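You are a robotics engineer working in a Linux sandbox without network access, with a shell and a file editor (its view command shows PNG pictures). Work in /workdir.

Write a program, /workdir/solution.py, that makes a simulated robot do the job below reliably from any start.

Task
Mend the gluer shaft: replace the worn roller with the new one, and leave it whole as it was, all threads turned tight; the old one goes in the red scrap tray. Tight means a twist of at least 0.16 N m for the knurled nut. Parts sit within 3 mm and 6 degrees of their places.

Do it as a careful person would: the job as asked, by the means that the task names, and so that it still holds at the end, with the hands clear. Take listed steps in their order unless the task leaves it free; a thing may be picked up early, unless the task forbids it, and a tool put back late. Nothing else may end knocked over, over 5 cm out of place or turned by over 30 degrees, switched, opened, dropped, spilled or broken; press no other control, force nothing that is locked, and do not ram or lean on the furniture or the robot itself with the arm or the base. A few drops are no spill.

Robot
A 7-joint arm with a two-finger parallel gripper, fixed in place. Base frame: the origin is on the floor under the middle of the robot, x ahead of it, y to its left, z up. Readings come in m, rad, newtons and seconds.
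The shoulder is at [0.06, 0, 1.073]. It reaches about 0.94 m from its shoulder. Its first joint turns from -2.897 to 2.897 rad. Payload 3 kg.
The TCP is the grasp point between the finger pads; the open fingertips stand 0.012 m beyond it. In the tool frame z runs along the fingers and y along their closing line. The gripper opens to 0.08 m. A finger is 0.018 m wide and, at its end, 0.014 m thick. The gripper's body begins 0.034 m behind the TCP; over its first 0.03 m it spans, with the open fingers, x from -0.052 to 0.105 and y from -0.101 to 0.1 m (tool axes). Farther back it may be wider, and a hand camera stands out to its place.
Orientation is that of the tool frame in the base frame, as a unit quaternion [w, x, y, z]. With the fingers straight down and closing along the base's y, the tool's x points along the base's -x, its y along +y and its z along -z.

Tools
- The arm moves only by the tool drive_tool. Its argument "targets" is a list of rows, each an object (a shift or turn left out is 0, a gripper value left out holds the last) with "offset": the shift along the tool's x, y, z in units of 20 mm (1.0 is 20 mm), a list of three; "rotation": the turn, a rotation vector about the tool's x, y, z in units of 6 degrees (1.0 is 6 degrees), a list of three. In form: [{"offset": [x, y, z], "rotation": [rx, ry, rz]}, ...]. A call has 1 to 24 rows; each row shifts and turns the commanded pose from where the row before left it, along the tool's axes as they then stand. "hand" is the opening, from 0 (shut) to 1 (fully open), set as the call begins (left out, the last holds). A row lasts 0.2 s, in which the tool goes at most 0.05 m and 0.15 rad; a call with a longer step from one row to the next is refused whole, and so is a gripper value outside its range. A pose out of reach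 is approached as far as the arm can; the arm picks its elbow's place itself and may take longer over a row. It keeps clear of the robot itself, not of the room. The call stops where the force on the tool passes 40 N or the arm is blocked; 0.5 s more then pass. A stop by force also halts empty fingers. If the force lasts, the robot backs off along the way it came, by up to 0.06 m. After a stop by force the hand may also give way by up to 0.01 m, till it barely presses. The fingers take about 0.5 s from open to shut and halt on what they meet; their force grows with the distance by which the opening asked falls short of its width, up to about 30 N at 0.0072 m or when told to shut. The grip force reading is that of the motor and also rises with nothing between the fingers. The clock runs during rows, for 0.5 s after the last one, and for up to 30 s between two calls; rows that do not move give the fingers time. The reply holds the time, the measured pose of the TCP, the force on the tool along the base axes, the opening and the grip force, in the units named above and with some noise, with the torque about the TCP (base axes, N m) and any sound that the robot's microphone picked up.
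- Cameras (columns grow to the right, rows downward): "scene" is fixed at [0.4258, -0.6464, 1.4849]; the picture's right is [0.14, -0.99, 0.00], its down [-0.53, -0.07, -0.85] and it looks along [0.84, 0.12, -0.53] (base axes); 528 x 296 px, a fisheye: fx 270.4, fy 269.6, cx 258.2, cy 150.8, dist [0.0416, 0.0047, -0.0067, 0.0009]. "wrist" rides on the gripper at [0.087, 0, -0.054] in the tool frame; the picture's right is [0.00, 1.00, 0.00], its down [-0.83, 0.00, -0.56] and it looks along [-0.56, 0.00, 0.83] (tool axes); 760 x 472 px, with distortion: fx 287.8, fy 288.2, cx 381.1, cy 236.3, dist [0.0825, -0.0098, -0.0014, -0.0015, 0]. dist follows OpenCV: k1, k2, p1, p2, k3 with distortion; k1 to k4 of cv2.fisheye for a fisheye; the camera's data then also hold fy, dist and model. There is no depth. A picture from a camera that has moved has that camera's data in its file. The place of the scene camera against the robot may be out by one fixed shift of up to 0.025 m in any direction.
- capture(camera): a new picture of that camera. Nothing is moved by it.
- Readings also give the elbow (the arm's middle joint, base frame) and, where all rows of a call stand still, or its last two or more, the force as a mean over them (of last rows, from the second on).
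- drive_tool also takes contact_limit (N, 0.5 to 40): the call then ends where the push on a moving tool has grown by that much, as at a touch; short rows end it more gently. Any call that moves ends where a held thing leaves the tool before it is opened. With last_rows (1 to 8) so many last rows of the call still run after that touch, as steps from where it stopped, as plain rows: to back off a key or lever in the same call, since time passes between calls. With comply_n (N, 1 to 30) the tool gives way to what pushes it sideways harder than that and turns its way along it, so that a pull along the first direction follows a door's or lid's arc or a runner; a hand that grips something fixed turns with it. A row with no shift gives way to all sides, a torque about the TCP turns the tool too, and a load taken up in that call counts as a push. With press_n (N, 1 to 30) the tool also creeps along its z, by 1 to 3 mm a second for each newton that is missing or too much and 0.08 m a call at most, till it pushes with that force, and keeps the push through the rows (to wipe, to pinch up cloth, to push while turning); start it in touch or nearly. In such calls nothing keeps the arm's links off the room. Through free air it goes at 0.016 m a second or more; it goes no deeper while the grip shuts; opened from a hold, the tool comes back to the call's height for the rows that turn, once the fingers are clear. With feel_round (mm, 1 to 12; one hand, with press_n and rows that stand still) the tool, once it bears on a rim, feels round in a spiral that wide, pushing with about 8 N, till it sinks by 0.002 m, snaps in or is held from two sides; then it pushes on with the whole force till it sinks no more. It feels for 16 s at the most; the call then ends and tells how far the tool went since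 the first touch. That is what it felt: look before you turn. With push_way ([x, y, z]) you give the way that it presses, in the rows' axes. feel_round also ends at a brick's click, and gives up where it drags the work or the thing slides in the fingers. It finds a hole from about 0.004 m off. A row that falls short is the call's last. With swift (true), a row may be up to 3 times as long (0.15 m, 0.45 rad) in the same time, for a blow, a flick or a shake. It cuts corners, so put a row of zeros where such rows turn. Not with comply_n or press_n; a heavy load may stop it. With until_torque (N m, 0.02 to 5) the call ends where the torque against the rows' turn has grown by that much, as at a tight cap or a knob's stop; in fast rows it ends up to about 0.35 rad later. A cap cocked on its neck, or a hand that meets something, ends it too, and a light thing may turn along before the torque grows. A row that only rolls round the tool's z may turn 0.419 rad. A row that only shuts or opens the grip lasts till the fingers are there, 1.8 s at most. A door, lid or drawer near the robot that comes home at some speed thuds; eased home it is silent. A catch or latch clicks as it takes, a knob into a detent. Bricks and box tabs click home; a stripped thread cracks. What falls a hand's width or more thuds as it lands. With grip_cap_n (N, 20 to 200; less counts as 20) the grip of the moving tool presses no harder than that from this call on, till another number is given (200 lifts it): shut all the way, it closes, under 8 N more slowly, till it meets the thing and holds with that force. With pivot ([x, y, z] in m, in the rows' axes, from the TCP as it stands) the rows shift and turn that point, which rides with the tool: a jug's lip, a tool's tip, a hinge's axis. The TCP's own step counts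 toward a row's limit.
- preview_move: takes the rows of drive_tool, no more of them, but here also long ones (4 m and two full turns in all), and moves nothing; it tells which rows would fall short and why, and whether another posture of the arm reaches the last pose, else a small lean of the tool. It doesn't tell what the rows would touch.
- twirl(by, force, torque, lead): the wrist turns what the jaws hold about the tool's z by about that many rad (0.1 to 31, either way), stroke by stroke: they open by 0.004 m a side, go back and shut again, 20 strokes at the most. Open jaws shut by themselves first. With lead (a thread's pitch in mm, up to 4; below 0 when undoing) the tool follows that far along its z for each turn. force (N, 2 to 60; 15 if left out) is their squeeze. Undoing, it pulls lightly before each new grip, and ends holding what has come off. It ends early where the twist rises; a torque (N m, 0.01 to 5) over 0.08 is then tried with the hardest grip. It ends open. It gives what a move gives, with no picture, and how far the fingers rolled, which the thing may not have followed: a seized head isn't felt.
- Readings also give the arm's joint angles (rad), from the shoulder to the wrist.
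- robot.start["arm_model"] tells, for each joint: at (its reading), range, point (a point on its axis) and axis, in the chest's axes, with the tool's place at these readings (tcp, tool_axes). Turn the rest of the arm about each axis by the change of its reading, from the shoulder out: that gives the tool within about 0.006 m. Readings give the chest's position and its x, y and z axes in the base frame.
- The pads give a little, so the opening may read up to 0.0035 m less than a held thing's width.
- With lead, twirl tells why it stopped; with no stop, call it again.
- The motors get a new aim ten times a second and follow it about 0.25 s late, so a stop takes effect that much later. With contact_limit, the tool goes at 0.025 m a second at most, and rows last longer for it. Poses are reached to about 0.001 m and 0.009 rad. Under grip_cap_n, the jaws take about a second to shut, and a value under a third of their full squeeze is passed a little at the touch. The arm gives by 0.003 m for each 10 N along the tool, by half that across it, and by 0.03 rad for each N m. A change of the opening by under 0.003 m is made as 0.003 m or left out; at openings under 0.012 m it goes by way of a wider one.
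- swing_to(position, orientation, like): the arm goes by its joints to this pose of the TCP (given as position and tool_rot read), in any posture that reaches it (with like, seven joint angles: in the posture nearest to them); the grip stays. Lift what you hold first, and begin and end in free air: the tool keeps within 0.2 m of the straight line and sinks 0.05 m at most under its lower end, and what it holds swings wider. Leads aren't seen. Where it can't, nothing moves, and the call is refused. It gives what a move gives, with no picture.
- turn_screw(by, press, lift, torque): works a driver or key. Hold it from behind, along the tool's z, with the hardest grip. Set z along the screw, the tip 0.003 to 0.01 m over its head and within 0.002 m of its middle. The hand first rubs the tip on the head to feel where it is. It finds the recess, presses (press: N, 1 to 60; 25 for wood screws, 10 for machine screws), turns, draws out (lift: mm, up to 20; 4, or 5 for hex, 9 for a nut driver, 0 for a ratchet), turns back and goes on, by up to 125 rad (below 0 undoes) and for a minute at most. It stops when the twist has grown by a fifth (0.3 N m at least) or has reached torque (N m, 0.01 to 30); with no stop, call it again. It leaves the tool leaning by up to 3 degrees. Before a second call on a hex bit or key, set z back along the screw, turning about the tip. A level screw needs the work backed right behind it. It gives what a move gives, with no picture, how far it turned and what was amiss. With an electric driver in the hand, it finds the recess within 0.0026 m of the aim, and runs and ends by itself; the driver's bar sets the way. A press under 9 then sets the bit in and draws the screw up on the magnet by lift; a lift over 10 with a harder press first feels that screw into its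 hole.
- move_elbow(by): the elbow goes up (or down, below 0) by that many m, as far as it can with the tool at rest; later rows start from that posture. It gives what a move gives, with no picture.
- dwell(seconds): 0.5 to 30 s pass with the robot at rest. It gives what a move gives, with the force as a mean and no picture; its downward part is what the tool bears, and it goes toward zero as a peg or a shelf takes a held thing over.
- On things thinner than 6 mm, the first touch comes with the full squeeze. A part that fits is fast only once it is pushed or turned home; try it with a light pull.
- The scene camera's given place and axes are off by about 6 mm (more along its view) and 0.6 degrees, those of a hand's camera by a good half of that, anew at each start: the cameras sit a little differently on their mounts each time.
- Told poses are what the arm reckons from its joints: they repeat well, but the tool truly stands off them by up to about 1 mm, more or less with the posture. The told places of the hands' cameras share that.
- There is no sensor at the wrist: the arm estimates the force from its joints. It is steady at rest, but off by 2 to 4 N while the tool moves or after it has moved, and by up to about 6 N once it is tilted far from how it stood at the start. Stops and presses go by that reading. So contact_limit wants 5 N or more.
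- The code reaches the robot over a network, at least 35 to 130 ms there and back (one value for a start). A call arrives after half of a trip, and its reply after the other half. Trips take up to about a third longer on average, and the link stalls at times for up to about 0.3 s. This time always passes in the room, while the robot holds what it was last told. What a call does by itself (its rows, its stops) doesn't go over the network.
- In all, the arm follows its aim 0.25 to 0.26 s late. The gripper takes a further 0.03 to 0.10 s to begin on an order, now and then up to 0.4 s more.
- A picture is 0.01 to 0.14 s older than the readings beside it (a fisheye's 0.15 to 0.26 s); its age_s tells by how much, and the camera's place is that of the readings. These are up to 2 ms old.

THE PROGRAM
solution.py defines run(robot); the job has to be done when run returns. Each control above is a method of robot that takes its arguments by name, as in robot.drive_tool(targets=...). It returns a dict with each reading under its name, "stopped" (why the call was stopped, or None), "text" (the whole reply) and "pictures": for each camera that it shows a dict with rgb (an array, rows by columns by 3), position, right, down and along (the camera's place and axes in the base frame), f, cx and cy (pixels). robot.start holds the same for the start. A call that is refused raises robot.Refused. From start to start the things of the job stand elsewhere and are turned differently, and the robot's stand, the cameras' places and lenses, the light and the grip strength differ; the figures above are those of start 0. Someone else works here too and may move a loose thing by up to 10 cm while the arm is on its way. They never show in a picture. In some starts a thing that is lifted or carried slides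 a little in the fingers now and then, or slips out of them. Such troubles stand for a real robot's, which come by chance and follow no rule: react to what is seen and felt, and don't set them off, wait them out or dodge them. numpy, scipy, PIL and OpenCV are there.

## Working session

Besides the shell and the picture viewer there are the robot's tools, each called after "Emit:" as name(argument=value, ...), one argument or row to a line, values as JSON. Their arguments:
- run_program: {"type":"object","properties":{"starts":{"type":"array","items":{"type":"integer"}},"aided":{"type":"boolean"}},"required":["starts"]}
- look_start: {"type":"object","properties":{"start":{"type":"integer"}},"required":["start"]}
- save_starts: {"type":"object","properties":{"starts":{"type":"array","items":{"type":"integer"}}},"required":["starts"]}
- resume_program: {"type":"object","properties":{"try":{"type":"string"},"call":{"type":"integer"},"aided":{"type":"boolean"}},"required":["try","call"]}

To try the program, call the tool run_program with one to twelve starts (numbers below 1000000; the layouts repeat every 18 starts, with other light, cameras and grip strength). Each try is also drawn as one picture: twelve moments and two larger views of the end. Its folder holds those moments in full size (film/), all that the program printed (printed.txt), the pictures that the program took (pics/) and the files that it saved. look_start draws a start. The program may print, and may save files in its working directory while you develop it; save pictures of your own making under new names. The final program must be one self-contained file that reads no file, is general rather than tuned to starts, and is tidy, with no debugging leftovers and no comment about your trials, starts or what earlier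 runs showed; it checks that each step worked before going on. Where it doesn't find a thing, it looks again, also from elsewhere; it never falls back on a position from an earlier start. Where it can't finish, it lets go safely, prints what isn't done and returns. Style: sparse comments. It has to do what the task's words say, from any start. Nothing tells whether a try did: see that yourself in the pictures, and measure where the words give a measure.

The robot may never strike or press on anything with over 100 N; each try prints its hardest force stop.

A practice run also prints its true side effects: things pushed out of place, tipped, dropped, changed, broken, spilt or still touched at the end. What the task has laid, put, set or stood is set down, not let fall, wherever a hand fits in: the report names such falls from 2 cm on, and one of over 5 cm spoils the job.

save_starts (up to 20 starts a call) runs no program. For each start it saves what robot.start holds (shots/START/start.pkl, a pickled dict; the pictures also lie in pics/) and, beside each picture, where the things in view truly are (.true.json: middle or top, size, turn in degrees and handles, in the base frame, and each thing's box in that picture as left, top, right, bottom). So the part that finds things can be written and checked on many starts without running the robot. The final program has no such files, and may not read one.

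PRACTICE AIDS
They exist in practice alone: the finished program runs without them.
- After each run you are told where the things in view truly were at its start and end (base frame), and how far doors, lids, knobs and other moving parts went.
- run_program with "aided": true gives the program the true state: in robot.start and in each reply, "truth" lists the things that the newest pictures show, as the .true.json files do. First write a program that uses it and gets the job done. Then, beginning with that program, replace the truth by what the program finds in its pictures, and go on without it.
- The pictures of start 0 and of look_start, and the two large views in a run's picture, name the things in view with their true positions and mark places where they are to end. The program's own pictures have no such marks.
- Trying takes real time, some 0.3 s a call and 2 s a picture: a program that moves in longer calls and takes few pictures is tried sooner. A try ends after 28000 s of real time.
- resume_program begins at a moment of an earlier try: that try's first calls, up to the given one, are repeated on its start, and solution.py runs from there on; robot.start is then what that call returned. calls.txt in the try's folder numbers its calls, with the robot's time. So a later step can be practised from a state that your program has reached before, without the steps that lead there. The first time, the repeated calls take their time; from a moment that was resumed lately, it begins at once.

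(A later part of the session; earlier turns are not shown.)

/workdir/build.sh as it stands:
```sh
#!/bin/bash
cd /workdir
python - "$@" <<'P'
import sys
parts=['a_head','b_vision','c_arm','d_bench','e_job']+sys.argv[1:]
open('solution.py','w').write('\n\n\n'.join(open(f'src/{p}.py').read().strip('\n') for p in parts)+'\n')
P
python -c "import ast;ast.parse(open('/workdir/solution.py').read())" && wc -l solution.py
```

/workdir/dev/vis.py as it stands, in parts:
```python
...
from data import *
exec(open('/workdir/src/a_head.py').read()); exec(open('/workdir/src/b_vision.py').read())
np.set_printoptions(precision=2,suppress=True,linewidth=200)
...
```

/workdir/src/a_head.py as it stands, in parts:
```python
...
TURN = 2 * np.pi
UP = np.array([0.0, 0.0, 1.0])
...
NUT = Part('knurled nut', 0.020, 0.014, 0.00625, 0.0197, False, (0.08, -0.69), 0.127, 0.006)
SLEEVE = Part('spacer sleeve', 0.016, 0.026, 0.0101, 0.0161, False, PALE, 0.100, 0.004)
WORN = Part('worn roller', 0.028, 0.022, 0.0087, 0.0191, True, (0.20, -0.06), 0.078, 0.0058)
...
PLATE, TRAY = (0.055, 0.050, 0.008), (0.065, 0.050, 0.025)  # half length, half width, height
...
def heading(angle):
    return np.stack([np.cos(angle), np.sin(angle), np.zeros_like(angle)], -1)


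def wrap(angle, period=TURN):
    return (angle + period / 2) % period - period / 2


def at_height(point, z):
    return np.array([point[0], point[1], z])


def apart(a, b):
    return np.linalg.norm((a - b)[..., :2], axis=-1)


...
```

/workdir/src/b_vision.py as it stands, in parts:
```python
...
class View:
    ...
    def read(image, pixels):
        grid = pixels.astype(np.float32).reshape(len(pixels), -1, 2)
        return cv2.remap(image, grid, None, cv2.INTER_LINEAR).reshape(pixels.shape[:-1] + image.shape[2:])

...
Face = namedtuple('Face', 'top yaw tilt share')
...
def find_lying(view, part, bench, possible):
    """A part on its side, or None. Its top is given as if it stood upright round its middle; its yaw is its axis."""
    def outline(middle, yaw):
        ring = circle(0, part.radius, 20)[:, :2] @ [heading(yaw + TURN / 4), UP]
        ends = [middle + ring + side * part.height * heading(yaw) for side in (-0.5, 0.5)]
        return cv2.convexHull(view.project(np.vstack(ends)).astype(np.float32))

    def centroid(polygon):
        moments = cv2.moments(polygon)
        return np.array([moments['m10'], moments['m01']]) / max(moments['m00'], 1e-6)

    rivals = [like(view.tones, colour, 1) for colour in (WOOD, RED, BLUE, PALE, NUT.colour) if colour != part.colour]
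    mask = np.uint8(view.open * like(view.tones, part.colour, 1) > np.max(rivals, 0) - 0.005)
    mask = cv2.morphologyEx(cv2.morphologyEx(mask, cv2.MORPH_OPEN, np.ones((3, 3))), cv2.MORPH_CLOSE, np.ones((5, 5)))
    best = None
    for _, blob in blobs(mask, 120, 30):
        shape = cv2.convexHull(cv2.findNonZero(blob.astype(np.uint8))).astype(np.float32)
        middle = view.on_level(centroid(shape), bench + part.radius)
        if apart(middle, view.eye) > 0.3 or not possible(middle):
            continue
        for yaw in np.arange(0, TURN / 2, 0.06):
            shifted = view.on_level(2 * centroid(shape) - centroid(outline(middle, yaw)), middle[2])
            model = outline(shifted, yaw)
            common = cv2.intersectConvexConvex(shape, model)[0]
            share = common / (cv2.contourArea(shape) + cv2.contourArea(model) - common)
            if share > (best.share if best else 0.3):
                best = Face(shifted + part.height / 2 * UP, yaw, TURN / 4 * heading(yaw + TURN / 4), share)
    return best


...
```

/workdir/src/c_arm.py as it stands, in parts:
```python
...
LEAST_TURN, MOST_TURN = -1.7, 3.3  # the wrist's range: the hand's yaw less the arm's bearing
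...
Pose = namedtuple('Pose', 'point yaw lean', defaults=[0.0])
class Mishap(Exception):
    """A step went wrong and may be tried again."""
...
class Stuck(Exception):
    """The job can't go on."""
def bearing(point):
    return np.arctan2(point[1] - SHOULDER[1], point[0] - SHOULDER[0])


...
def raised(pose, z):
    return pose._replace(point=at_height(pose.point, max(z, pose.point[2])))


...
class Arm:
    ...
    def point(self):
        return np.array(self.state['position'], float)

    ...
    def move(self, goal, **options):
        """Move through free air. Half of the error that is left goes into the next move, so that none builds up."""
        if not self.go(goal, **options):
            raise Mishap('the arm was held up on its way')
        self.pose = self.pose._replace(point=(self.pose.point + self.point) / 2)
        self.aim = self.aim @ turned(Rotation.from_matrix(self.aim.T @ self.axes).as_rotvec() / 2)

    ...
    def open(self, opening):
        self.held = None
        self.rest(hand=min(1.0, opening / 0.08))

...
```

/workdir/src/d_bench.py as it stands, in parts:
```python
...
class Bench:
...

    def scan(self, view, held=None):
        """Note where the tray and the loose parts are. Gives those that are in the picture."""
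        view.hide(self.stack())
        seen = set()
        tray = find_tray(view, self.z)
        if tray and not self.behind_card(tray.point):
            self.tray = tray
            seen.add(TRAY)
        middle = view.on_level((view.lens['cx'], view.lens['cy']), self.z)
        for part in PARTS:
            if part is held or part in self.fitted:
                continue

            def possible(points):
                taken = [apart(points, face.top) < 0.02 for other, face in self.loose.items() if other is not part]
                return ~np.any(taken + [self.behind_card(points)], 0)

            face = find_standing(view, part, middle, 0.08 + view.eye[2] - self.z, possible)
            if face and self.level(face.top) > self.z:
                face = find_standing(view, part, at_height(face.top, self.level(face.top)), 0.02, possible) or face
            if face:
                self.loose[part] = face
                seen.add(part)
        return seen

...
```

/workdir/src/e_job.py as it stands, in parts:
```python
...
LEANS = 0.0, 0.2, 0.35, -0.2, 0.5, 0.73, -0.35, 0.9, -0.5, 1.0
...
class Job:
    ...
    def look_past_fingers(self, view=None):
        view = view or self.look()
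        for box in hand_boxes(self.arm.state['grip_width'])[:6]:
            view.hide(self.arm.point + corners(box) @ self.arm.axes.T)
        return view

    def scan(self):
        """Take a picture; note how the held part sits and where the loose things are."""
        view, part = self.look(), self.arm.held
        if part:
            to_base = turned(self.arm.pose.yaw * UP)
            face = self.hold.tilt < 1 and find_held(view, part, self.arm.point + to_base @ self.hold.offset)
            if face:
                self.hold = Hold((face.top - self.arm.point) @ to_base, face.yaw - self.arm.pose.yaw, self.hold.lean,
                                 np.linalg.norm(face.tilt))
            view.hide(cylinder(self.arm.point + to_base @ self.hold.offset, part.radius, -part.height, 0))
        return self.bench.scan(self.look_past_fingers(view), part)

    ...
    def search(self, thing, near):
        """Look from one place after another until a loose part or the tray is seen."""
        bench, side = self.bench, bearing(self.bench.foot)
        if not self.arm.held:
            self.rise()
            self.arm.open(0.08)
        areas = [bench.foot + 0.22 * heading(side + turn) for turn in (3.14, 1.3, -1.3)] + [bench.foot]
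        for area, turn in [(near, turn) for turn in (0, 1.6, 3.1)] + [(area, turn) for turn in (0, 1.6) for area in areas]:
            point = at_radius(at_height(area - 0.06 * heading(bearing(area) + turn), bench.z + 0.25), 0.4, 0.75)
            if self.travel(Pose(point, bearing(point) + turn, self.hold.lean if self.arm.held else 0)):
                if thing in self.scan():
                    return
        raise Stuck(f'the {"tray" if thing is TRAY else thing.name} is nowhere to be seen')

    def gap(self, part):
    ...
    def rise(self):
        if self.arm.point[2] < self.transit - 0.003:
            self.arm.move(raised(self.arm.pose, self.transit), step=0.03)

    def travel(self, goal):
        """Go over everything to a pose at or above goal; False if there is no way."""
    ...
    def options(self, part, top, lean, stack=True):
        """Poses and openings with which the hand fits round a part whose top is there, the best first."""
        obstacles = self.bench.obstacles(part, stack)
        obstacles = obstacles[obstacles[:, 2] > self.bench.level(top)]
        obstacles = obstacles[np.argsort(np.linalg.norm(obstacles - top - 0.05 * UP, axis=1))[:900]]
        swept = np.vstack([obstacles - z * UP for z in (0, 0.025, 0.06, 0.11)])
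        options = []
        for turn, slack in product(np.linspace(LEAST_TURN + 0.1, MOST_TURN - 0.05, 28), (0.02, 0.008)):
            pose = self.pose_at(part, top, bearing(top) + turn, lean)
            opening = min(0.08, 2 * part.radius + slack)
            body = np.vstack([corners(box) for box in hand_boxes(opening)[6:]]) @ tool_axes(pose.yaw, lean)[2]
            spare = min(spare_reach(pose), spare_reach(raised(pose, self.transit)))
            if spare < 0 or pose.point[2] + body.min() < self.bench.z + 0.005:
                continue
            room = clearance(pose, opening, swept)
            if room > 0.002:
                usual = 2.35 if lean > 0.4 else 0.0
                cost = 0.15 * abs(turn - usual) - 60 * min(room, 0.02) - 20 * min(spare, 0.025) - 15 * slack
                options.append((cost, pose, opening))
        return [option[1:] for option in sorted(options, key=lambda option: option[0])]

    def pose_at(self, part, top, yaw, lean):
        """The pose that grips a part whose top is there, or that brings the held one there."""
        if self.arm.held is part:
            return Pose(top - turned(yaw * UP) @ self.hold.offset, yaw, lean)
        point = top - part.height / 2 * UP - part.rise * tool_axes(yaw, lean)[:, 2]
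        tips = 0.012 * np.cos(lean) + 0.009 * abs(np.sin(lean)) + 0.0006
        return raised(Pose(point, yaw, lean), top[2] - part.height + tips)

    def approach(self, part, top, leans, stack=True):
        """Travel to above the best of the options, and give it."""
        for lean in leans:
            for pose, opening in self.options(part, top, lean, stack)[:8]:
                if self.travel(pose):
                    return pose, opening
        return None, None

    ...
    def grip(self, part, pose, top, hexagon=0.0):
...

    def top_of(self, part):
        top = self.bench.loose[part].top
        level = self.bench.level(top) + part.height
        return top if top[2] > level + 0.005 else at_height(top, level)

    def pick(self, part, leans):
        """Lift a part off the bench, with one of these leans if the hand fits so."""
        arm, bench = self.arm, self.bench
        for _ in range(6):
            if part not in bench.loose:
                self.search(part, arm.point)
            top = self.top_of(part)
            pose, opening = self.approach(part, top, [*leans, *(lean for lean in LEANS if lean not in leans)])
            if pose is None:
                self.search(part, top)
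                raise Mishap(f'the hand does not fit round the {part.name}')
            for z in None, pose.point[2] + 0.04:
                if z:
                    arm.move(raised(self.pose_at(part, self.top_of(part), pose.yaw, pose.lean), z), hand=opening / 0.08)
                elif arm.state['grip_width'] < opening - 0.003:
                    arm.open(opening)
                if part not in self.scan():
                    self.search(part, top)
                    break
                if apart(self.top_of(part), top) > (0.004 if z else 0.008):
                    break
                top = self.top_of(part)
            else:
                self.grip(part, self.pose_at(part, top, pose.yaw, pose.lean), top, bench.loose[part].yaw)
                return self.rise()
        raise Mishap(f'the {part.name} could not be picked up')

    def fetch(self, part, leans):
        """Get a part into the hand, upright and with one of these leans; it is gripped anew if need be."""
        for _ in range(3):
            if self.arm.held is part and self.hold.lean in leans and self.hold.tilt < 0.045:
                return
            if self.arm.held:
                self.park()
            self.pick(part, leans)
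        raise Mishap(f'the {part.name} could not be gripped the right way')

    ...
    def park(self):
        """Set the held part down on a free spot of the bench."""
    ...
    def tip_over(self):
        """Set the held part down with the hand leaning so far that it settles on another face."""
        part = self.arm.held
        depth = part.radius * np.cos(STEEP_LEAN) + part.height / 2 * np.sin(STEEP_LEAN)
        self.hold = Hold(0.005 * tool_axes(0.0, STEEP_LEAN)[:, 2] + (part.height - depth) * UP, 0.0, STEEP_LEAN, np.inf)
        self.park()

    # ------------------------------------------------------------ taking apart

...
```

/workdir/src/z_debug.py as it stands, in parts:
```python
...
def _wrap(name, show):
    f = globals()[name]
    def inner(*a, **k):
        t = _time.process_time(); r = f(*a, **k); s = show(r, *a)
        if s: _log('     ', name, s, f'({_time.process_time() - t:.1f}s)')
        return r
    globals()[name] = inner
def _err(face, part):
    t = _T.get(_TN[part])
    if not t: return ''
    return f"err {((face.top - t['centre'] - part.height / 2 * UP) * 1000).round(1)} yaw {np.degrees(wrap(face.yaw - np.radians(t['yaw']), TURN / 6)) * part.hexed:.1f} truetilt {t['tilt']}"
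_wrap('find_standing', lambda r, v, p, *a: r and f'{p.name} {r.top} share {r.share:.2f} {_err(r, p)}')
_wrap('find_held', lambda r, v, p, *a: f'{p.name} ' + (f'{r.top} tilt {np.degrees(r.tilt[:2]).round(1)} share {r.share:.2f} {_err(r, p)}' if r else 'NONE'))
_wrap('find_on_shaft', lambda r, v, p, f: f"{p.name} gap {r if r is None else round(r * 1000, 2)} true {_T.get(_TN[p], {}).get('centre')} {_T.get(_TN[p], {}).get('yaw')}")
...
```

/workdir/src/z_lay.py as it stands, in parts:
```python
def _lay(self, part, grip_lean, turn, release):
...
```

```bash
cd /workdir; python - <<'P'
def sub(path, old, new, n=1):
    s=open(path).read(); assert s.count(old)==n, (old, s.count(old)); open(path,'w').write(s.replace(old,new))
A,B,C,D,E='src/a_head.py','src/b_vision.py','src/c_arm.py','src/d_bench.py','src/e_job.py'
sub(B,"if share > (best.share if best else 0.3):\n                best = Face(shifted","if share > (best.share if best else 0.83):\n                best = Face(shifted")
sub(D,"""    def scan(self, view, held=None):
        \"\"\"Note where the tray and the loose parts are. Gives those that are in the picture.\"\"\"
""","""    def lies(self, part):
        return part in self.loose and np.linalg.norm(self.loose[part].tilt) > 1

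    def scan(self, view, held=None, lost=None):
        \"\"\"Note where the tray and the loose parts are. Gives those that are in the picture.\"\"\"
""")
sub(D,"""            if face:
                self.loose[part] = face
""","""            if not face and part is lost:
                face = find_lying(view, part, self.z, possible)
            if face:
                self.loose[part] = face
""")
sub(E,"    def scan(self):\n","    def scan(self, lost=None):\n")
sub(E,"return self.bench.scan(self.look_past_fingers(view), part)","return self.bench.scan(self.look_past_fingers(view), part, lost)")
sub(E,"""                if thing in self.scan():
                    return
        raise Stuck(f'the {"tray" if thing is TRAY else thing.name} is nowhere to be seen')
""","""                if thing in self.scan(thing) and (not bench.lies(thing) or self.look_down_on(thing)):
                    return
        raise Stuck(f'the {"tray" if thing is TRAY else thing.name} is nowhere to be seen')

    def look_down_on(self, part):
        \"\"\"Make sure, from straight above, of a part that seems to lie on its side.\"\"\"
        near = self.bench.loose.pop(part).top
        for yaw in bearing(near) + np.array([0, 1.6, 3.1]):
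            if self.travel(Pose(at_height(near + 0.05 * heading(yaw), self.transit), yaw)) and part in self.scan(part):
                return True
        return False
""")
sub(E,"""        options = []
        for turn, slack in product(np.linspace(LEAST_TURN + 0.1, MOST_TURN - 0.05, 28), (0.02, 0.008)):
""","""        turns = np.linspace(LEAST_TURN + 0.1, MOST_TURN - 0.05, 28)
        if self.bench.lies(part):
            turns = wrap(self.bench.loose[part].yaw - bearing(top), TURN / 2) + np.array([0, TURN / 2])
        options = []
        for turn, slack in product(turns[turns < MOST_TURN], (0.02, 0.008)):
""")
s=open(E).read()
i,j=s.index("    def top_of("),s.index("    def fetch(")
s=s[:i]+'''    def top_of(self, part):
        top = self.bench.loose[part].top
        if self.bench.lies(part):
            return top - (part.rise - 0.003) * UP
        level = self.bench.level(top) + part.height
        return top if top[2] > level + 0.005 else at_height(top, level)

    def pick(self, part, leans):
        """Lift a part off the bench, with one of these leans if the hand fits so."""
        arm, bench = self.arm, self.bench
        top = bench.loose[part].top if part in bench.loose else arm.point
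        for attempt in range(8):
            if part not in bench.loose or bench.lies(part):
                self.search(part, top)
            top, lying = self.top_of(part), bench.lies(part)
            pose, opening = self.approach(part, top, sorted(LEANS, key=lambda lean: not lying and lean not in leans))
            if pose is None:
                del bench.loose[part]
                raise Mishap(f'the hand does not fit round the {part.name}')
            for z, allowed in (self.transit, 0.008), (pose.point[2] + 0.04, 0.004):
                arm.move(raised(self.pose_at(part, top, pose.yaw, pose.lean), z), hand=opening / 0.08)
                # Some leans hide the part from the camera; after a few tries the search's find has to do.
                if not lying and part not in self.scan() and attempt < 3:
                    del bench.loose[part]
                if part not in bench.loose or apart(self.top_of(part), top) > allowed:
                    break
                top = self.top_of(part)
            else:
                self.grip(part, self.pose_at(part, top, pose.yaw, pose.lean), top, bench.loose[part].yaw)
                overhang = 0.031 + part.radius - apart(top, bench.foot)
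                if overhang > 0:
                    away = at_height(top - bench.foot, 0.0) / apart(top, bench.foot)
                    arm.move(arm.pose._replace(point=arm.point + overhang * away + 0.003 * UP), step=0.005)
                self.rise()
                if not lying:
                    return
                top = self.tip_over()
        raise Mishap(f'the {part.name} could not be picked up')

'''+s[j:]
open(E,'w').write(s)
sub(E,"""STEEP_LEAN, np.inf)
        self.park()
""","""STEEP_LEAN, np.inf)
        self.park()
        return self.bench.loose[part].top
""")
sub('src/z_debug.py',"_wrap('find_held'","_wrap('find_lying', lambda r, v, p, *a: r and f'{p.name} {r.top} axis {r.yaw:.2f} share {r.share:.2f} {_err(r, p)}')\n_wrap('find_held'")
P
cat > src/z_lay2.py <<'P'
_ji3 = Job.__init__
def _ji4(self, robot):
    _ji(self, robot)
    def forget(): self.bench.loose = {p: f for p, f in self.bench.loose.items()}
    self.todo = self.todo[:1] + [('a', lambda: _lay(self, NUT, -1.57, 1.3, 0.0)), ('b', lambda: _lay(self, SLEEVE, 1.1, 2.3, -0.3)),
        ('c', lambda: _lay(self, WORN, 1.15, 2.0, -0.35))] + self.todo[3:]
Job.__init__ = _ji4
P
./build.sh z_debug z_lay z_lay2
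```

```text
1426 solution.py
```

Emit:
run_program(
  starts=[2,9,11],
  aided=true,
)

```text
start 2: the program ran to its end; ended at 590 s after 417 calls; force stops 0; side effects: none; picture: runs/020_start2/film.png
truly, at the start (base frame, m): shaft collar middle [0.675, 0.05, 0.776], turned -90.0 degrees; belt roller middle [0.675, 0.05, 0.793], turned -90.0 degrees; short spacer sleeve middle [0.675, 0.05, 0.811], turned -90.0 degrees; new roller middle [0.601, -0.075, 0.751], turned -86.0 degrees; long spacer sleeve middle [0.675, 0.05, 0.853], turned -90.0 degrees; knurled nut middle [0.675, 0.05, 0.874], turned -90.0 degrees; worn roller middle [0.675, 0.05, 0.829], turned -90.0 degrees; red scrap tray top [0.76, -0.13, 0.744], turned -90.0 degrees; scrap tray middle [0.76, -0.13, 0.752], turned -90.0 degrees
truly, at the end (base frame, m): shaft collar middle [0.675, 0.05, 0.776], turned -90.0 degrees; belt roller middle [0.675, 0.05, 0.793], turned -90.0 degrees; short spacer sleeve middle [0.675, 0.05, 0.811], turned -90.0 degrees; new roller middle [0.675, 0.05, 0.829], turned -90.0 degrees; long spacer sleeve middle [0.675, 0.05, 0.853], turned -70.0 degrees; knurled nut middle [0.675, 0.05, 0.874], turned -98.0 degrees; worn roller middle [0.761, -0.13, 0.755], turned -111.0 degrees; red scrap tray top [0.76, -0.13, 0.744], turned -90.0 degrees; scrap tray middle [0.76, -0.13, 0.752], turned -90.0 degrees; leaflet middle [0.994, 0.044, 0.873], turned -80.0 degrees
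Trying again: the nut did not catch the thread that way up.
The new roller is on the shaft, the nut is tight and the worn roller is in the scrap tray.

start 9: the program ran to its end; ended at 588 s after 420 calls; force stops 0; side effects: none; picture: runs/020_start9/film.png
truly, at the start (base frame, m): shaft collar middle [0.625, 0.25, 0.776], turned -90.0 degrees; belt roller middle [0.625, 0.25, 0.793], turned -90.0 degrees; short spacer sleeve middle [0.625, 0.25, 0.811], turned -90.0 degrees; new roller middle [0.6, -0.032, 0.751], turned -168.0 degrees; long spacer sleeve middle [0.625, 0.25, 0.853], turned -90.0 degrees; knurled nut middle [0.625, 0.25, 0.874], turned -90.0 degrees; worn roller middle [0.625, 0.25, 0.829], turned -90.0 degrees; red scrap tray top [0.516, 0.163, 0.744], turned -165.0 degrees
truly, at the end (base frame, m): shaft collar middle [0.625, 0.25, 0.776], turned -90.0 degrees; belt roller middle [0.625, 0.25, 0.793], turned -90.0 degrees; short spacer sleeve middle [0.625, 0.25, 0.811], turned -90.0 degrees; new roller middle [0.625, 0.25, 0.829], turned -150.0 degrees; long spacer sleeve middle [0.625, 0.25, 0.853], turned -38.0 degrees; knurled nut middle [0.625, 0.25, 0.874], turned 95.0 degrees; worn roller middle [0.516, 0.163, 0.755], turned -30.0 degrees; red scrap tray top [0.516, 0.163, 0.744], turned -165.0 degrees; scrap tray middle [0.516, 0.163, 0.752], turned -165.0 degrees
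Trying again: the nut did not catch the thread that way up.
The new roller is on the shaft, the nut is tight and the worn roller is in the scrap tray.

start 11: the program ran to its end; ended at 632 s after 412 calls; force stops 0; side effects: none; picture: runs/020_start11/film.png
truly, at the start (base frame, m): shaft collar middle [0.477, 0.477, 0.776], turned -45.0 degrees; belt roller middle [0.477, 0.477, 0.793], turned -45.0 degrees; short spacer sleeve middle [0.477, 0.477, 0.811], turned -45.0 degrees; new roller middle [0.343, 0.436, 0.751], turned -72.0 degrees; long spacer sleeve middle [0.477, 0.477, 0.853], turned -45.0 degrees; knurled nut middle [0.477, 0.477, 0.874], turned -45.0 degrees; worn roller middle [0.477, 0.477, 0.829], turned -45.0 degrees; red scrap tray top [0.626, 0.369, 0.744], turned -155.0 degrees
truly, at the end (base frame, m): belt roller middle [0.477, 0.477, 0.793], turned -45.0 degrees; new roller middle [0.477, 0.477, 0.829], turned -104.0 degrees; long spacer sleeve middle [0.477, 0.478, 0.853], turned -27.0 degrees; knurled nut middle [0.477, 0.477, 0.874], turned 39.0 degrees; worn roller middle [0.625, 0.369, 0.755], turned 9.0 degrees; red scrap tray top [0.626, 0.369, 0.744], turned -155.0 degrees; scrap tray middle [0.626, 0.369, 0.752], turned -155.0 degrees; leaflet middle [0.752, 0.646, 0.873], turned -38.0 degrees
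Trying again: the nut did not catch the thread that way up.
The new roller is on the shaft, the nut is tight and the worn roller is in the scrap tray.
```

```bash
cd /workdir; ./build.sh z_debug; cat > dev/rep.sh <<'P'
#!/bin/bash
# compact report of runs
for d in "$@"; do
  echo "== $d calls $(grep -c '^#' $d/log.txt) held-NONE $(grep -c 'find_held.*NONE' $d/log.txt) feelround $(grep -c feel_round $d/log.txt) reach $(grep -c 'out of reach' $d/log.txt) snugs $(grep 'snug.shut_on' $d/log.txt | wc -l) gaps $(grep 'find_on_shaft' $d/log.txt | tail -1 | awk '{print $5}')"
  grep -B1 "Trying again\|Stopped\|not clear" $d/log.txt | grep -v "^--" | sed -E 's/ F=.*(STOP|$)/ /' | cut -c1-130
  grep -h "crack\|Traceback" $d/log.txt | cut -c1-200
done
P
chmod +x dev/rep.sh; df -h /workdir | tail -1; du -sh runs
```

```text
1384 solution.py
/dev/vda        252G  3.3G   78G   4% /
1.9G	runs
```

Emit:
run_program(
  starts=[39,42,44,49,50,51,52,40,43],
  aided=true,
)

```text
start 39: the program ran to its end; ended at 491 s after 375 calls; force stops 0; side effects: none; picture: runs/021_start39/film.png
truly, at the start (base frame, m): shaft collar middle [0.725, 0.0, 0.776], turned -90.0 degrees; belt roller middle [0.725, 0.0, 0.793], turned -90.0 degrees; new roller middle [0.578, -0.173, 0.751], turned 67.0 degrees; long spacer sleeve middle [0.725, 0.0, 0.853], turned -90.0 degrees; knurled nut middle [0.725, 0.0, 0.874], turned -90.0 degrees; worn roller middle [0.725, 0.0, 0.829], turned -90.0 degrees; red scrap tray top [0.779, -0.155, 0.744], turned 102.0 degrees
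truly, at the end (base frame, m): belt roller middle [0.725, 0.0, 0.793], turned -90.0 degrees; new roller middle [0.725, 0.0, 0.829], turned 90.0 degrees; long spacer sleeve middle [0.725, 0.0, 0.853], turned -90.0 degrees; knurled nut middle [0.725, 0.0, 0.874], turned 111.0 degrees; worn roller middle [0.779, -0.156, 0.755], turned 177.0 degrees; red scrap tray top [0.78, -0.155, 0.744], turned 102.0 degrees; scrap tray middle [0.78, -0.155, 0.752], turned 102.0 degrees; leaflet middle [0.993, -0.003, 0.873], turned -94.0 degrees
Trying again: the knurled nut slipped out of the fingers.
Trying again: the spacer sleeve slipped out of the fingers.
Trying again: the arm was held up on its way.
Trying again: the worn roller slipped out of the fingers.
The new roller is on the shaft, the nut is tight and the worn roller is in the scrap tray.

start 42: the program ran to its end; ended at 441 s after 302 calls; force stops 0; side effects: none; picture: runs/021_start42/film.png
truly, at the start (base frame, m): shaft collar middle [0.477, 0.548, 0.776], turned -45.0 degrees; belt roller middle [0.477, 0.548, 0.793], turned -45.0 degrees; short spacer sleeve middle [0.477, 0.548, 0.811], turned -45.0 degrees; new roller middle [0.584, 0.374, 0.751], turned -58.0 degrees; long spacer sleeve middle [0.477, 0.548, 0.853], turned -45.0 degrees; knurled nut middle [0.477, 0.548, 0.874], turned -45.0 degrees; worn roller middle [0.477, 0.548, 0.829], turned -45.0 degrees; red scrap tray top [0.665, 0.481, 0.744], turned -45.0 degrees
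truly, at the end (base frame, m): belt roller middle [0.478, 0.548, 0.793], turned -45.0 degrees; new roller middle [0.477, 0.548, 0.829], turned -45.0 degrees; long spacer sleeve middle [0.477, 0.548, 0.853], turned -51.0 degrees; knurled nut middle [0.477, 0.548, 0.874], turned 73.0 degrees; worn roller middle [0.667, 0.481, 0.755], turned -60.0 degrees; red scrap tray top [0.665, 0.481, 0.744], turned -45.0 degrees; scrap tray middle [0.665, 0.481, 0.752], turned -45.0 degrees; leaflet middle [0.764, 0.777, 0.873], turned -38.0 degrees
Trying again: the spacer sleeve slipped out of the fingers.
The new roller is on the shaft, the nut is tight and the worn roller is in the scrap tray.

start 44: the program ran to its end; ended at 455 s after 328 calls; force stops 0; side effects: none; picture: runs/021_start44/film.png
truly, at the start (base frame, m): shaft collar middle [0.477, 0.548, 0.776], turned -45.0 degrees; belt roller middle [0.477, 0.548, 0.793], turned -45.0 degrees; short spacer sleeve middle [0.477, 0.548, 0.811], turned -45.0 degrees; new roller middle [0.457, 0.417, 0.751], turned -82.0 degrees; long spacer sleeve middle [0.477, 0.548, 0.853], turned -45.0 degrees; knurled nut middle [0.477, 0.548, 0.874], turned -45.0 degrees; worn roller middle [0.477, 0.548, 0.829], turned -45.0 degrees; red scrap tray top [0.664, 0.481, 0.744], turned -45.0 degrees
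truly, at the end (base frame, m): belt roller middle [0.477, 0.548, 0.793], turned -45.0 degrees; new roller middle [0.477, 0.548, 0.829], turned -45.0 degrees; long spacer sleeve middle [0.477, 0.549, 0.853], turned -50.0 degrees; knurled nut middle [0.477, 0.548, 0.874], turned 76.0 degrees; worn roller middle [0.666, 0.483, 0.755], turned 64.0 degrees; red scrap tray top [0.665, 0.481, 0.744], turned -45.0 degrees; scrap tray middle [0.665, 0.481, 0.752], turned -45.0 degrees; leaflet middle [0.674, 0.727, 0.873], turned -45.0 degrees
Trying again: the knurled nut slipped out of the fingers.
Trying again: the worn roller slipped out of the fingers.
Trying again: the new roller slipped out of the fingers.
Trying again: the spacer sleeve slipped out of the fingers.
The new roller is on the shaft, the nut is tight and the worn roller is in the scrap tray.

start 49: the program ran to its end; ended at 432 s after 299 calls; force stops 0; side effects: none; picture: runs/021_start49/film.png
truly, at the start (base frame, m): shaft collar middle [0.725, 0.0, 0.776], turned -90.0 degrees; belt roller middle [0.725, 0.0, 0.793], turned -90.0 degrees; new roller middle [0.614, -0.088, 0.751], turned -39.0 degrees; long spacer sleeve middle [0.725, 0.0, 0.853], turned -90.0 degrees; knurled nut middle [0.725, 0.0, 0.874], turned -90.0 degrees; worn roller middle [0.725, 0.0, 0.829], turned -90.0 degrees; red scrap tray top [0.81, -0.18, 0.744], turned -90.0 degrees
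truly, at the end (base frame, m): shaft collar middle [0.725, 0.0, 0.776], turned -90.0 degrees; belt roller middle [0.725, 0.0, 0.793], turned -90.0 degrees; short spacer sleeve middle [0.725, 0.0, 0.811], turned -90.0 degrees; new roller middle [0.725, 0.0, 0.829], turned -29.0 degrees; long spacer sleeve middle [0.725, 0.001, 0.853], turned -90.0 degrees; knurled nut middle [0.725, 0.0, 0.874], turned 42.0 degrees; worn roller middle [0.81, -0.181, 0.755], turned -134.0 degrees; red scrap tray top [0.81, -0.18, 0.744], turned -90.0 degrees; scrap tray middle [0.81, -0.18, 0.752], turned -90.0 degrees; leaflet middle [1.078, -0.12, 0.873], turned -96.0 degrees
The new roller is on the shaft, the nut is tight and the worn roller is in the scrap tray.

start 50: the program ran to its end; ended at 403 s after 292 calls; force stops 0; side effects: none; picture: runs/021_start50/film.png
truly, at the start (base frame, m): shaft collar middle [0.675, 0.4, 0.776], turned -90.0 degrees; belt roller middle [0.675, 0.4, 0.793], turned -90.0 degrees; short spacer sleeve middle [0.675, 0.4, 0.811], turned -90.0 degrees; new roller middle [0.611, 0.222, 0.751], turned 144.0 degrees; long spacer sleeve middle [0.675, 0.4, 0.853], turned -90.0 degrees; knurled nut middle [0.675, 0.4, 0.874], turned -90.0 degrees; worn roller middle [0.675, 0.4, 0.829], turned -90.0 degrees; red scrap tray top [0.76, 0.22, 0.744], turned -90.0 degrees
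truly, at the end (base frame, m): shaft collar middle [0.675, 0.4, 0.776], turned -90.0 degrees; belt roller middle [0.675, 0.4, 0.793], turned -90.0 degrees; short spacer sleeve middle [0.675, 0.4, 0.811], turned -90.0 degrees; new roller middle [0.675, 0.4, 0.829], turned 150.0 degrees; long spacer sleeve middle [0.675, 0.4, 0.853], turned -90.0 degrees; knurled nut middle [0.675, 0.4, 0.874], turned 42.0 degrees; worn roller middle [0.761, 0.219, 0.755], turned -95.0 degrees; red scrap tray top [0.76, 0.22, 0.744], turned -90.0 degrees; scrap tray middle [0.76, 0.22, 0.752], turned -90.0 degrees; leaflet middle [0.851, 0.531, 0.873], turned -85.0 degrees
The new roller is on the shaft, the nut is tight and the worn roller is in the scrap tray.

start 51: the program ran to its end; ended at 370 s after 304 calls; force stops 0; side effects: shaft worn was dropped, not set down; picture: runs/021_start51/film.png
truly, at the start (base frame, m): shaft collar middle [0.477, 0.548, 0.776], turned -45.0 degrees; belt roller middle [0.477, 0.548, 0.793], turned -45.0 degrees; short spacer sleeve middle [0.477, 0.548, 0.811], turned -45.0 degrees; new roller middle [0.48, 0.413, 0.751], turned -90.0 degrees; long spacer sleeve middle [0.477, 0.548, 0.853], turned -45.0 degrees; knurled nut middle [0.477, 0.548, 0.874], turned -45.0 degrees; worn roller middle [0.477, 0.548, 0.829], turned -45.0 degrees; red scrap tray top [0.664, 0.481, 0.744], turned -45.0 degrees
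truly, at the end (base frame, m): shaft collar middle [0.477, 0.548, 0.776], turned -45.0 degrees; belt roller middle [0.477, 0.548, 0.793], turned -45.0 degrees; short spacer sleeve middle [0.477, 0.548, 0.811], turned -45.0 degrees; new roller middle [0.48, 0.413, 0.751], turned -90.0 degrees; long spacer sleeve middle [0.397, 0.602, 0.753], turned -53.0 degrees; knurled nut middle [0.313, 0.622, 0.747], turned 102.0 degrees; worn roller middle [0.633, 0.511, 0.772], turned 65.0 degrees; red scrap tray top [0.659, 0.476, 0.744], turned -44.0 degrees; scrap tray middle [0.659, 0.476, 0.752], turned -44.0 degrees; leaflet middle [0.68, 0.807, 0.873], turned -53.0 degrees
Trying again: the spacer sleeve slipped out of the fingers.
Trying again: the worn roller slipped out of the fingers.
Trying again: the hand does not fit round the worn roller.
Trying again: the hand does not fit round the worn roller.
Trying again: the hand does not fit round the worn roller.
Trying again: the hand does not fit round the worn roller.
Trying again: the hand does not fit round the worn roller.
Trying again: the hand does not fit round the worn roller.
Trying again: the hand does not fit round the worn roller.
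Trying again: the hand does not fit round the worn roller.
Trying again: the hand does not fit round the worn roller.
Stopped: the hand does not fit round the worn roller. Not done: scrap the worn roller, fit the new roller, put back the sleeve, put back the nut, tighten the nut, check the scrap tray.

start 52: the program ran to its end; ended at 57 s after 59 calls; force stops 0; side effects: none; picture: runs/021_start52/film.png
truly, at the start (base frame, m): shaft collar middle [0.194, 0.69, 0.776], turned -45.0 degrees; belt roller middle [0.194, 0.69, 0.793], turned -45.0 degrees; short spacer sleeve middle [0.194, 0.69, 0.811], turned -45.0 degrees; new roller middle [0.283, 0.622, 0.751], turned 31.0 degrees; long spacer sleeve middle [0.194, 0.69, 0.853], turned -45.0 degrees; knurled nut middle [0.194, 0.69, 0.874], turned -45.0 degrees; worn roller middle [0.194, 0.69, 0.829], turned -45.0 degrees; red scrap tray top [0.324, 0.48, 0.744], turned 47.0 degrees
truly, at the end (base frame, m): shaft collar middle [0.194, 0.69, 0.776], turned -45.0 degrees; belt roller middle [0.194, 0.69, 0.793], turned -45.0 degrees; short spacer sleeve middle [0.194, 0.69, 0.811], turned -45.0 degrees; new roller middle [0.283, 0.622, 0.751], turned 31.0 degrees; long spacer sleeve middle [0.194, 0.69, 0.853], turned -45.0 degrees; knurled nut middle [0.194, 0.69, 0.874], turned -45.0 degrees; worn roller middle [0.194, 0.69, 0.829], turned -45.0 degrees; red scrap tray top [0.324, 0.48, 0.744], turned 47.0 degrees
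Trying again: the arm was held up on its way.
Trying again: the arm was held up on its way.
Trying again: the arm was held up on its way.
Trying again: the arm was held up on its way.
Trying again: the arm was held up on its way.
Trying again: the arm was held up on its way.
Trying again: the arm was held up on its way.
Trying again: the arm was held up on its way.
Trying again: the arm was held up on its way.
Trying again: the arm was held up on its way.
Stopped: the arm was held up on its way. Not done: find the shaft, take off the nut, take off the sleeve, scrap the worn roller, fit the new roller, put back the sleeve, put back the nut, tighten the nut, check the scrap tray.

start 40: the program ran to its end; ended at 434 s after 297 calls; force stops 0; side effects: none; picture: runs/021_start40/film.png
truly, at the start (base frame, m): new roller middle [0.023, 0.492, 0.751], turned 96.0 degrees; knurled nut middle [0.0, 0.575, 0.874], turned 0.0 degrees; worn roller middle [0.0, 0.575, 0.829], turned 0.0 degrees; red scrap tray top [0.155, 0.551, 0.744], turned -114.0 degrees; scrap tray middle [0.155, 0.551, 0.752], turned -114.0 degrees
truly, at the end (base frame, m): shaft collar middle [0.0, 0.575, 0.776], turned 0.0 degrees; belt roller middle [0.0, 0.575, 0.793], turned 0.0 degrees; new roller middle [0.0, 0.575, 0.829], turned 60.0 degrees; long spacer sleeve middle [0.0, 0.576, 0.853], turned 0.0 degrees; knurled nut middle [0.0, 0.575, 0.874], turned 119.0 degrees; worn roller middle [0.155, 0.551, 0.755], turned 25.0 degrees; red scrap tray top [0.155, 0.551, 0.744], turned -114.0 degrees; scrap tray middle [0.155, 0.551, 0.752], turned -114.0 degrees; leaflet middle [-0.06, 0.805, 0.873], turned -15.0 degrees
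The new roller is on the shaft, the nut is tight and the worn roller is in the scrap tray.

start 43: the program ran to its end; ended at 437 s after 279 calls; force stops 0; side effects: none; picture: runs/021_start43/film.png
truly, at the start (base frame, m): shaft collar middle [0.583, 0.584, 0.776], turned -45.0 degrees; belt roller middle [0.583, 0.584, 0.793], turned -45.0 degrees; short spacer sleeve middle [0.583, 0.584, 0.811], turned -45.0 degrees; new roller middle [0.555, 0.485, 0.751], turned -30.0 degrees; long spacer sleeve middle [0.583, 0.584, 0.853], turned -45.0 degrees; knurled nut middle [0.583, 0.584, 0.874], turned -45.0 degrees; worn roller middle [0.583, 0.584, 0.829], turned -45.0 degrees; red scrap tray top [0.677, 0.41, 0.744], turned -5.0 degrees
truly, at the end (base frame, m): shaft collar middle [0.583, 0.584, 0.776], turned -45.0 degrees; belt roller middle [0.583, 0.584, 0.793], turned -45.0 degrees; short spacer sleeve middle [0.583, 0.584, 0.811], turned -45.0 degrees; new roller middle [0.583, 0.584, 0.829], turned -47.0 degrees; long spacer sleeve middle [0.584, 0.584, 0.853], turned -45.0 degrees; knurled nut middle [0.583, 0.584, 0.874], turned 90.0 degrees; worn roller middle [0.679, 0.411, 0.755], turned -42.0 degrees; red scrap tray top [0.677, 0.41, 0.744], turned -5.0 degrees; scrap tray middle [0.677, 0.41, 0.752], turned -5.0 degrees
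Trying again: something is in the way of the worn roller.
The new roller is on the shaft, the nut is tight and the worn roller is in the scrap tray.
```

```bash
cd /workdir; dev/rep.sh runs/021_start{39,42,44,49,50,40,43}; dev/rep.sh runs/021_start51 | head -6; head -16 runs/021_start52/log.txt | cut -c1-300
```

```text
== runs/021_start39 calls 334 held-NONE 0 feelround 0 reach 0 snugs 1 gaps 0.5
#66 110.2 set_aside.park._ap.approach.travel n=5  p=[0.6507, 0.1272, 0.9296] 
>>> Trying again: the knurled nut slipped out of the fingers.
#81 129.3 set_aside.free.take_off.lift_off n=6 {'comply_n': 4} p=[0.7247, -0.0002, 0.8854] 
>>> Trying again: the spacer sleeve slipped out of the fingers.
#84 134.7 recover.rise n=2  p=[0.7248, -0.0, 0.9494] 
>>> Trying again: the arm was held up on its way.
#213 267.6 scrap.search.travel n=21  p=[0.6235, -0.0802, 0.9895] 
>>> Trying again: the worn roller slipped out of the fingers.
== runs/021_start42 calls 279 held-NONE 0 feelround 2 reach 0 snugs 1 gaps 0.53
#82 142.0 set_aside.free.take_off.lift_off n=6 {'comply_n': 4} p=[0.4778, 0.5474, 0.899] 
>>> Trying again: the spacer sleeve slipped out of the fingers.
== runs/021_start44 calls 299 held-NONE 0 feelround 0 reach 0 snugs 1 gaps 0.75
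#67 117.6 set_aside.park._ap.approach.travel n=5  p=[0.3119, 0.6222, 0.9308] 
>>> Trying again: the knurled nut slipped out of the fingers.
#129 189.6 scrap.search.travel n=11  p=[0.3909, 0.3384, 0.9899] 
>>> Trying again: the worn roller slipped out of the fingers.
#163 238.5 refit.thread_on.over_shaft.travel n=4  p=[0.4585, 0.4368, 0.9301] 
>>> Trying again: the new roller slipped out of the fingers.
#203 287.1 refit.fetch.pick.rise n=6  p=[0.3113, 0.4764, 0.8463] 
>>> Trying again: the spacer sleeve slipped out of the fingers.
== runs/021_start49 calls 275 held-NONE 0 feelround 2 reach 0 snugs 1 gaps 0.3
== runs/021_start50 calls 270 held-NONE 0 feelround 0 reach 0 snugs 1 gaps 0.2
== runs/021_start40 calls 274 held-NONE 0 feelround 0 reach 0 snugs 1 gaps 0.59
== runs/021_start43 calls 261 held-NONE 0 feelround 2 reach 0 snugs 1 gaps 0.44
#111 187.9 scrap.park.set_down.feel n=18 {'contact_limit': 6} p=[0.3162, 0.6391, 0.7639] 
>>> Trying again: something is in the way of the worn roller.
== runs/021_start51 calls 256 held-NONE 0 feelround 0 reach 0 snugs 0 gaps 0.97
#84 133.8 set_aside.park._ap.approach.travel n=5  p=[0.312, 0.4756, 0.9297] 
>>> Trying again: the spacer sleeve slipped out of the fingers.
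#167 214.8 scrap.search.travel n=12  p=[0.6482, 0.466, 0.9911] 
>>> Trying again: the worn roller slipped out of the fingers.
      approach worn roller [0.6323 0.5119 0.7767] None
#1 1.9 survey n=13 {'hand': 1.0} p=[-0.0512, 0.3413, 1.1709] F=[-1.6, -0.2, 0.0] Tz=0.1 w=0.0799 g=0.1 q3=0.806  ["out of reach, approached as far as the arm can: row 3 (row 3: the arm would meet the robot's body; short by 0.037 m and 0.052 rad)"]
#2 2.7 survey n=10 {'hand': 1.0} p=[-0.0512, 0.3413, 1.1709] F=[-1.6, -0.2, 0.0] Tz=0.1 w=0.0799 g=0.1 q3=0.806  ["out of reach, approached as far as the arm can: row 1 (row 1: the arm would meet the robot's body; short by 0.017 m and 0.14 rad)"]
#3 SHOT 1 survey.look_past_fingers.look
      find_stand [0.1966 0.6978 0.7346] (0.0s)
#4 3.8 survey n=10  p=[-0.0512, 0.3413, 1.1709] F=[-1.6, -0.2, 0.0] Tz=0.11 w=0.0799 g=0.1 q3=0.806  ["out of reach, approached as far as the arm can: row 1 (row 1: the arm would meet the robot's body; short by 0.033 m and 0.122 rad)"]
>>> Trying again: the arm was held up on its way.
#5 6.0 recover.rest n=8  p=[-0.0512, 0.3413, 1.1709] F=[-1.6, -0.1, 0.0] Tz=0.1 w=0.0799 g=0.0 q3=0.806  
#6 6.9 recover.open.rest n=1 {'hand': 1.0} p=[-0.0512, 0.3413, 1.1709] F=[-1.6, -0.2, 0.0] Tz=0.1 w=0.0799 g=0.0 q3=0.806  
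#7 7.7 survey n=11 {'hand': 1.0} p=[-0.0512, 0.3413, 1.1709] F=[-1.6, -0.2, 0.0] Tz=0.1 w=0.0799 g=0.1 q3=0.806  ["out of reach, approached as far as the arm can: row 1 (row 1: the arm would meet the robot's body; short by 0.038 m and 0.07 rad)"]
#8 8.6 survey n=10 {'hand': 1.0} p=[-0.0512, 0.3413, 1.1709] F=[-1.6, -0.2, -0.1] Tz=0.1 w=0.0799 g=0.0 q3=0.806  ["out of reach, approached as far as the arm can: row 1 (row 1: the arm would meet the robot's body; short by 0.017 m and 0.14 rad)"]
#9 SHOT 2 survey.look_past_fingers.look
      find_stand [0.1967 0.6979 0.7347] (0.0s)
#10 9.6 survey n=10  p=[-0.0512, 0.3413, 1.1709] F=[-1.6, -0.2, 0.0] Tz=0.1 w=0.0799 g=0.0 q3=0.806  ["out of reach, approached as far as the arm can: row 1 (row 1: the arm would meet the robot's body; short by 0.033 m and 0.122 rad)"]
>>> Trying again: the arm was held up on its way.
#11 11.8 recover.rest n=8  p=[-0.0512, 0.3413, 1.1709] F=[-1.6, -0.2, 0.0] Tz=0.1 w=0.0799 g=0.2 q3=0.806  
#12 12.7 recover.open.rest n=1 {'hand': 1.0} p=[-0.0512, 0.3413, 1.1709] F=[-1.6, -0.3, 0.0] Tz=0.11 w=0.0799 g=0.0 q3=0.806  
```

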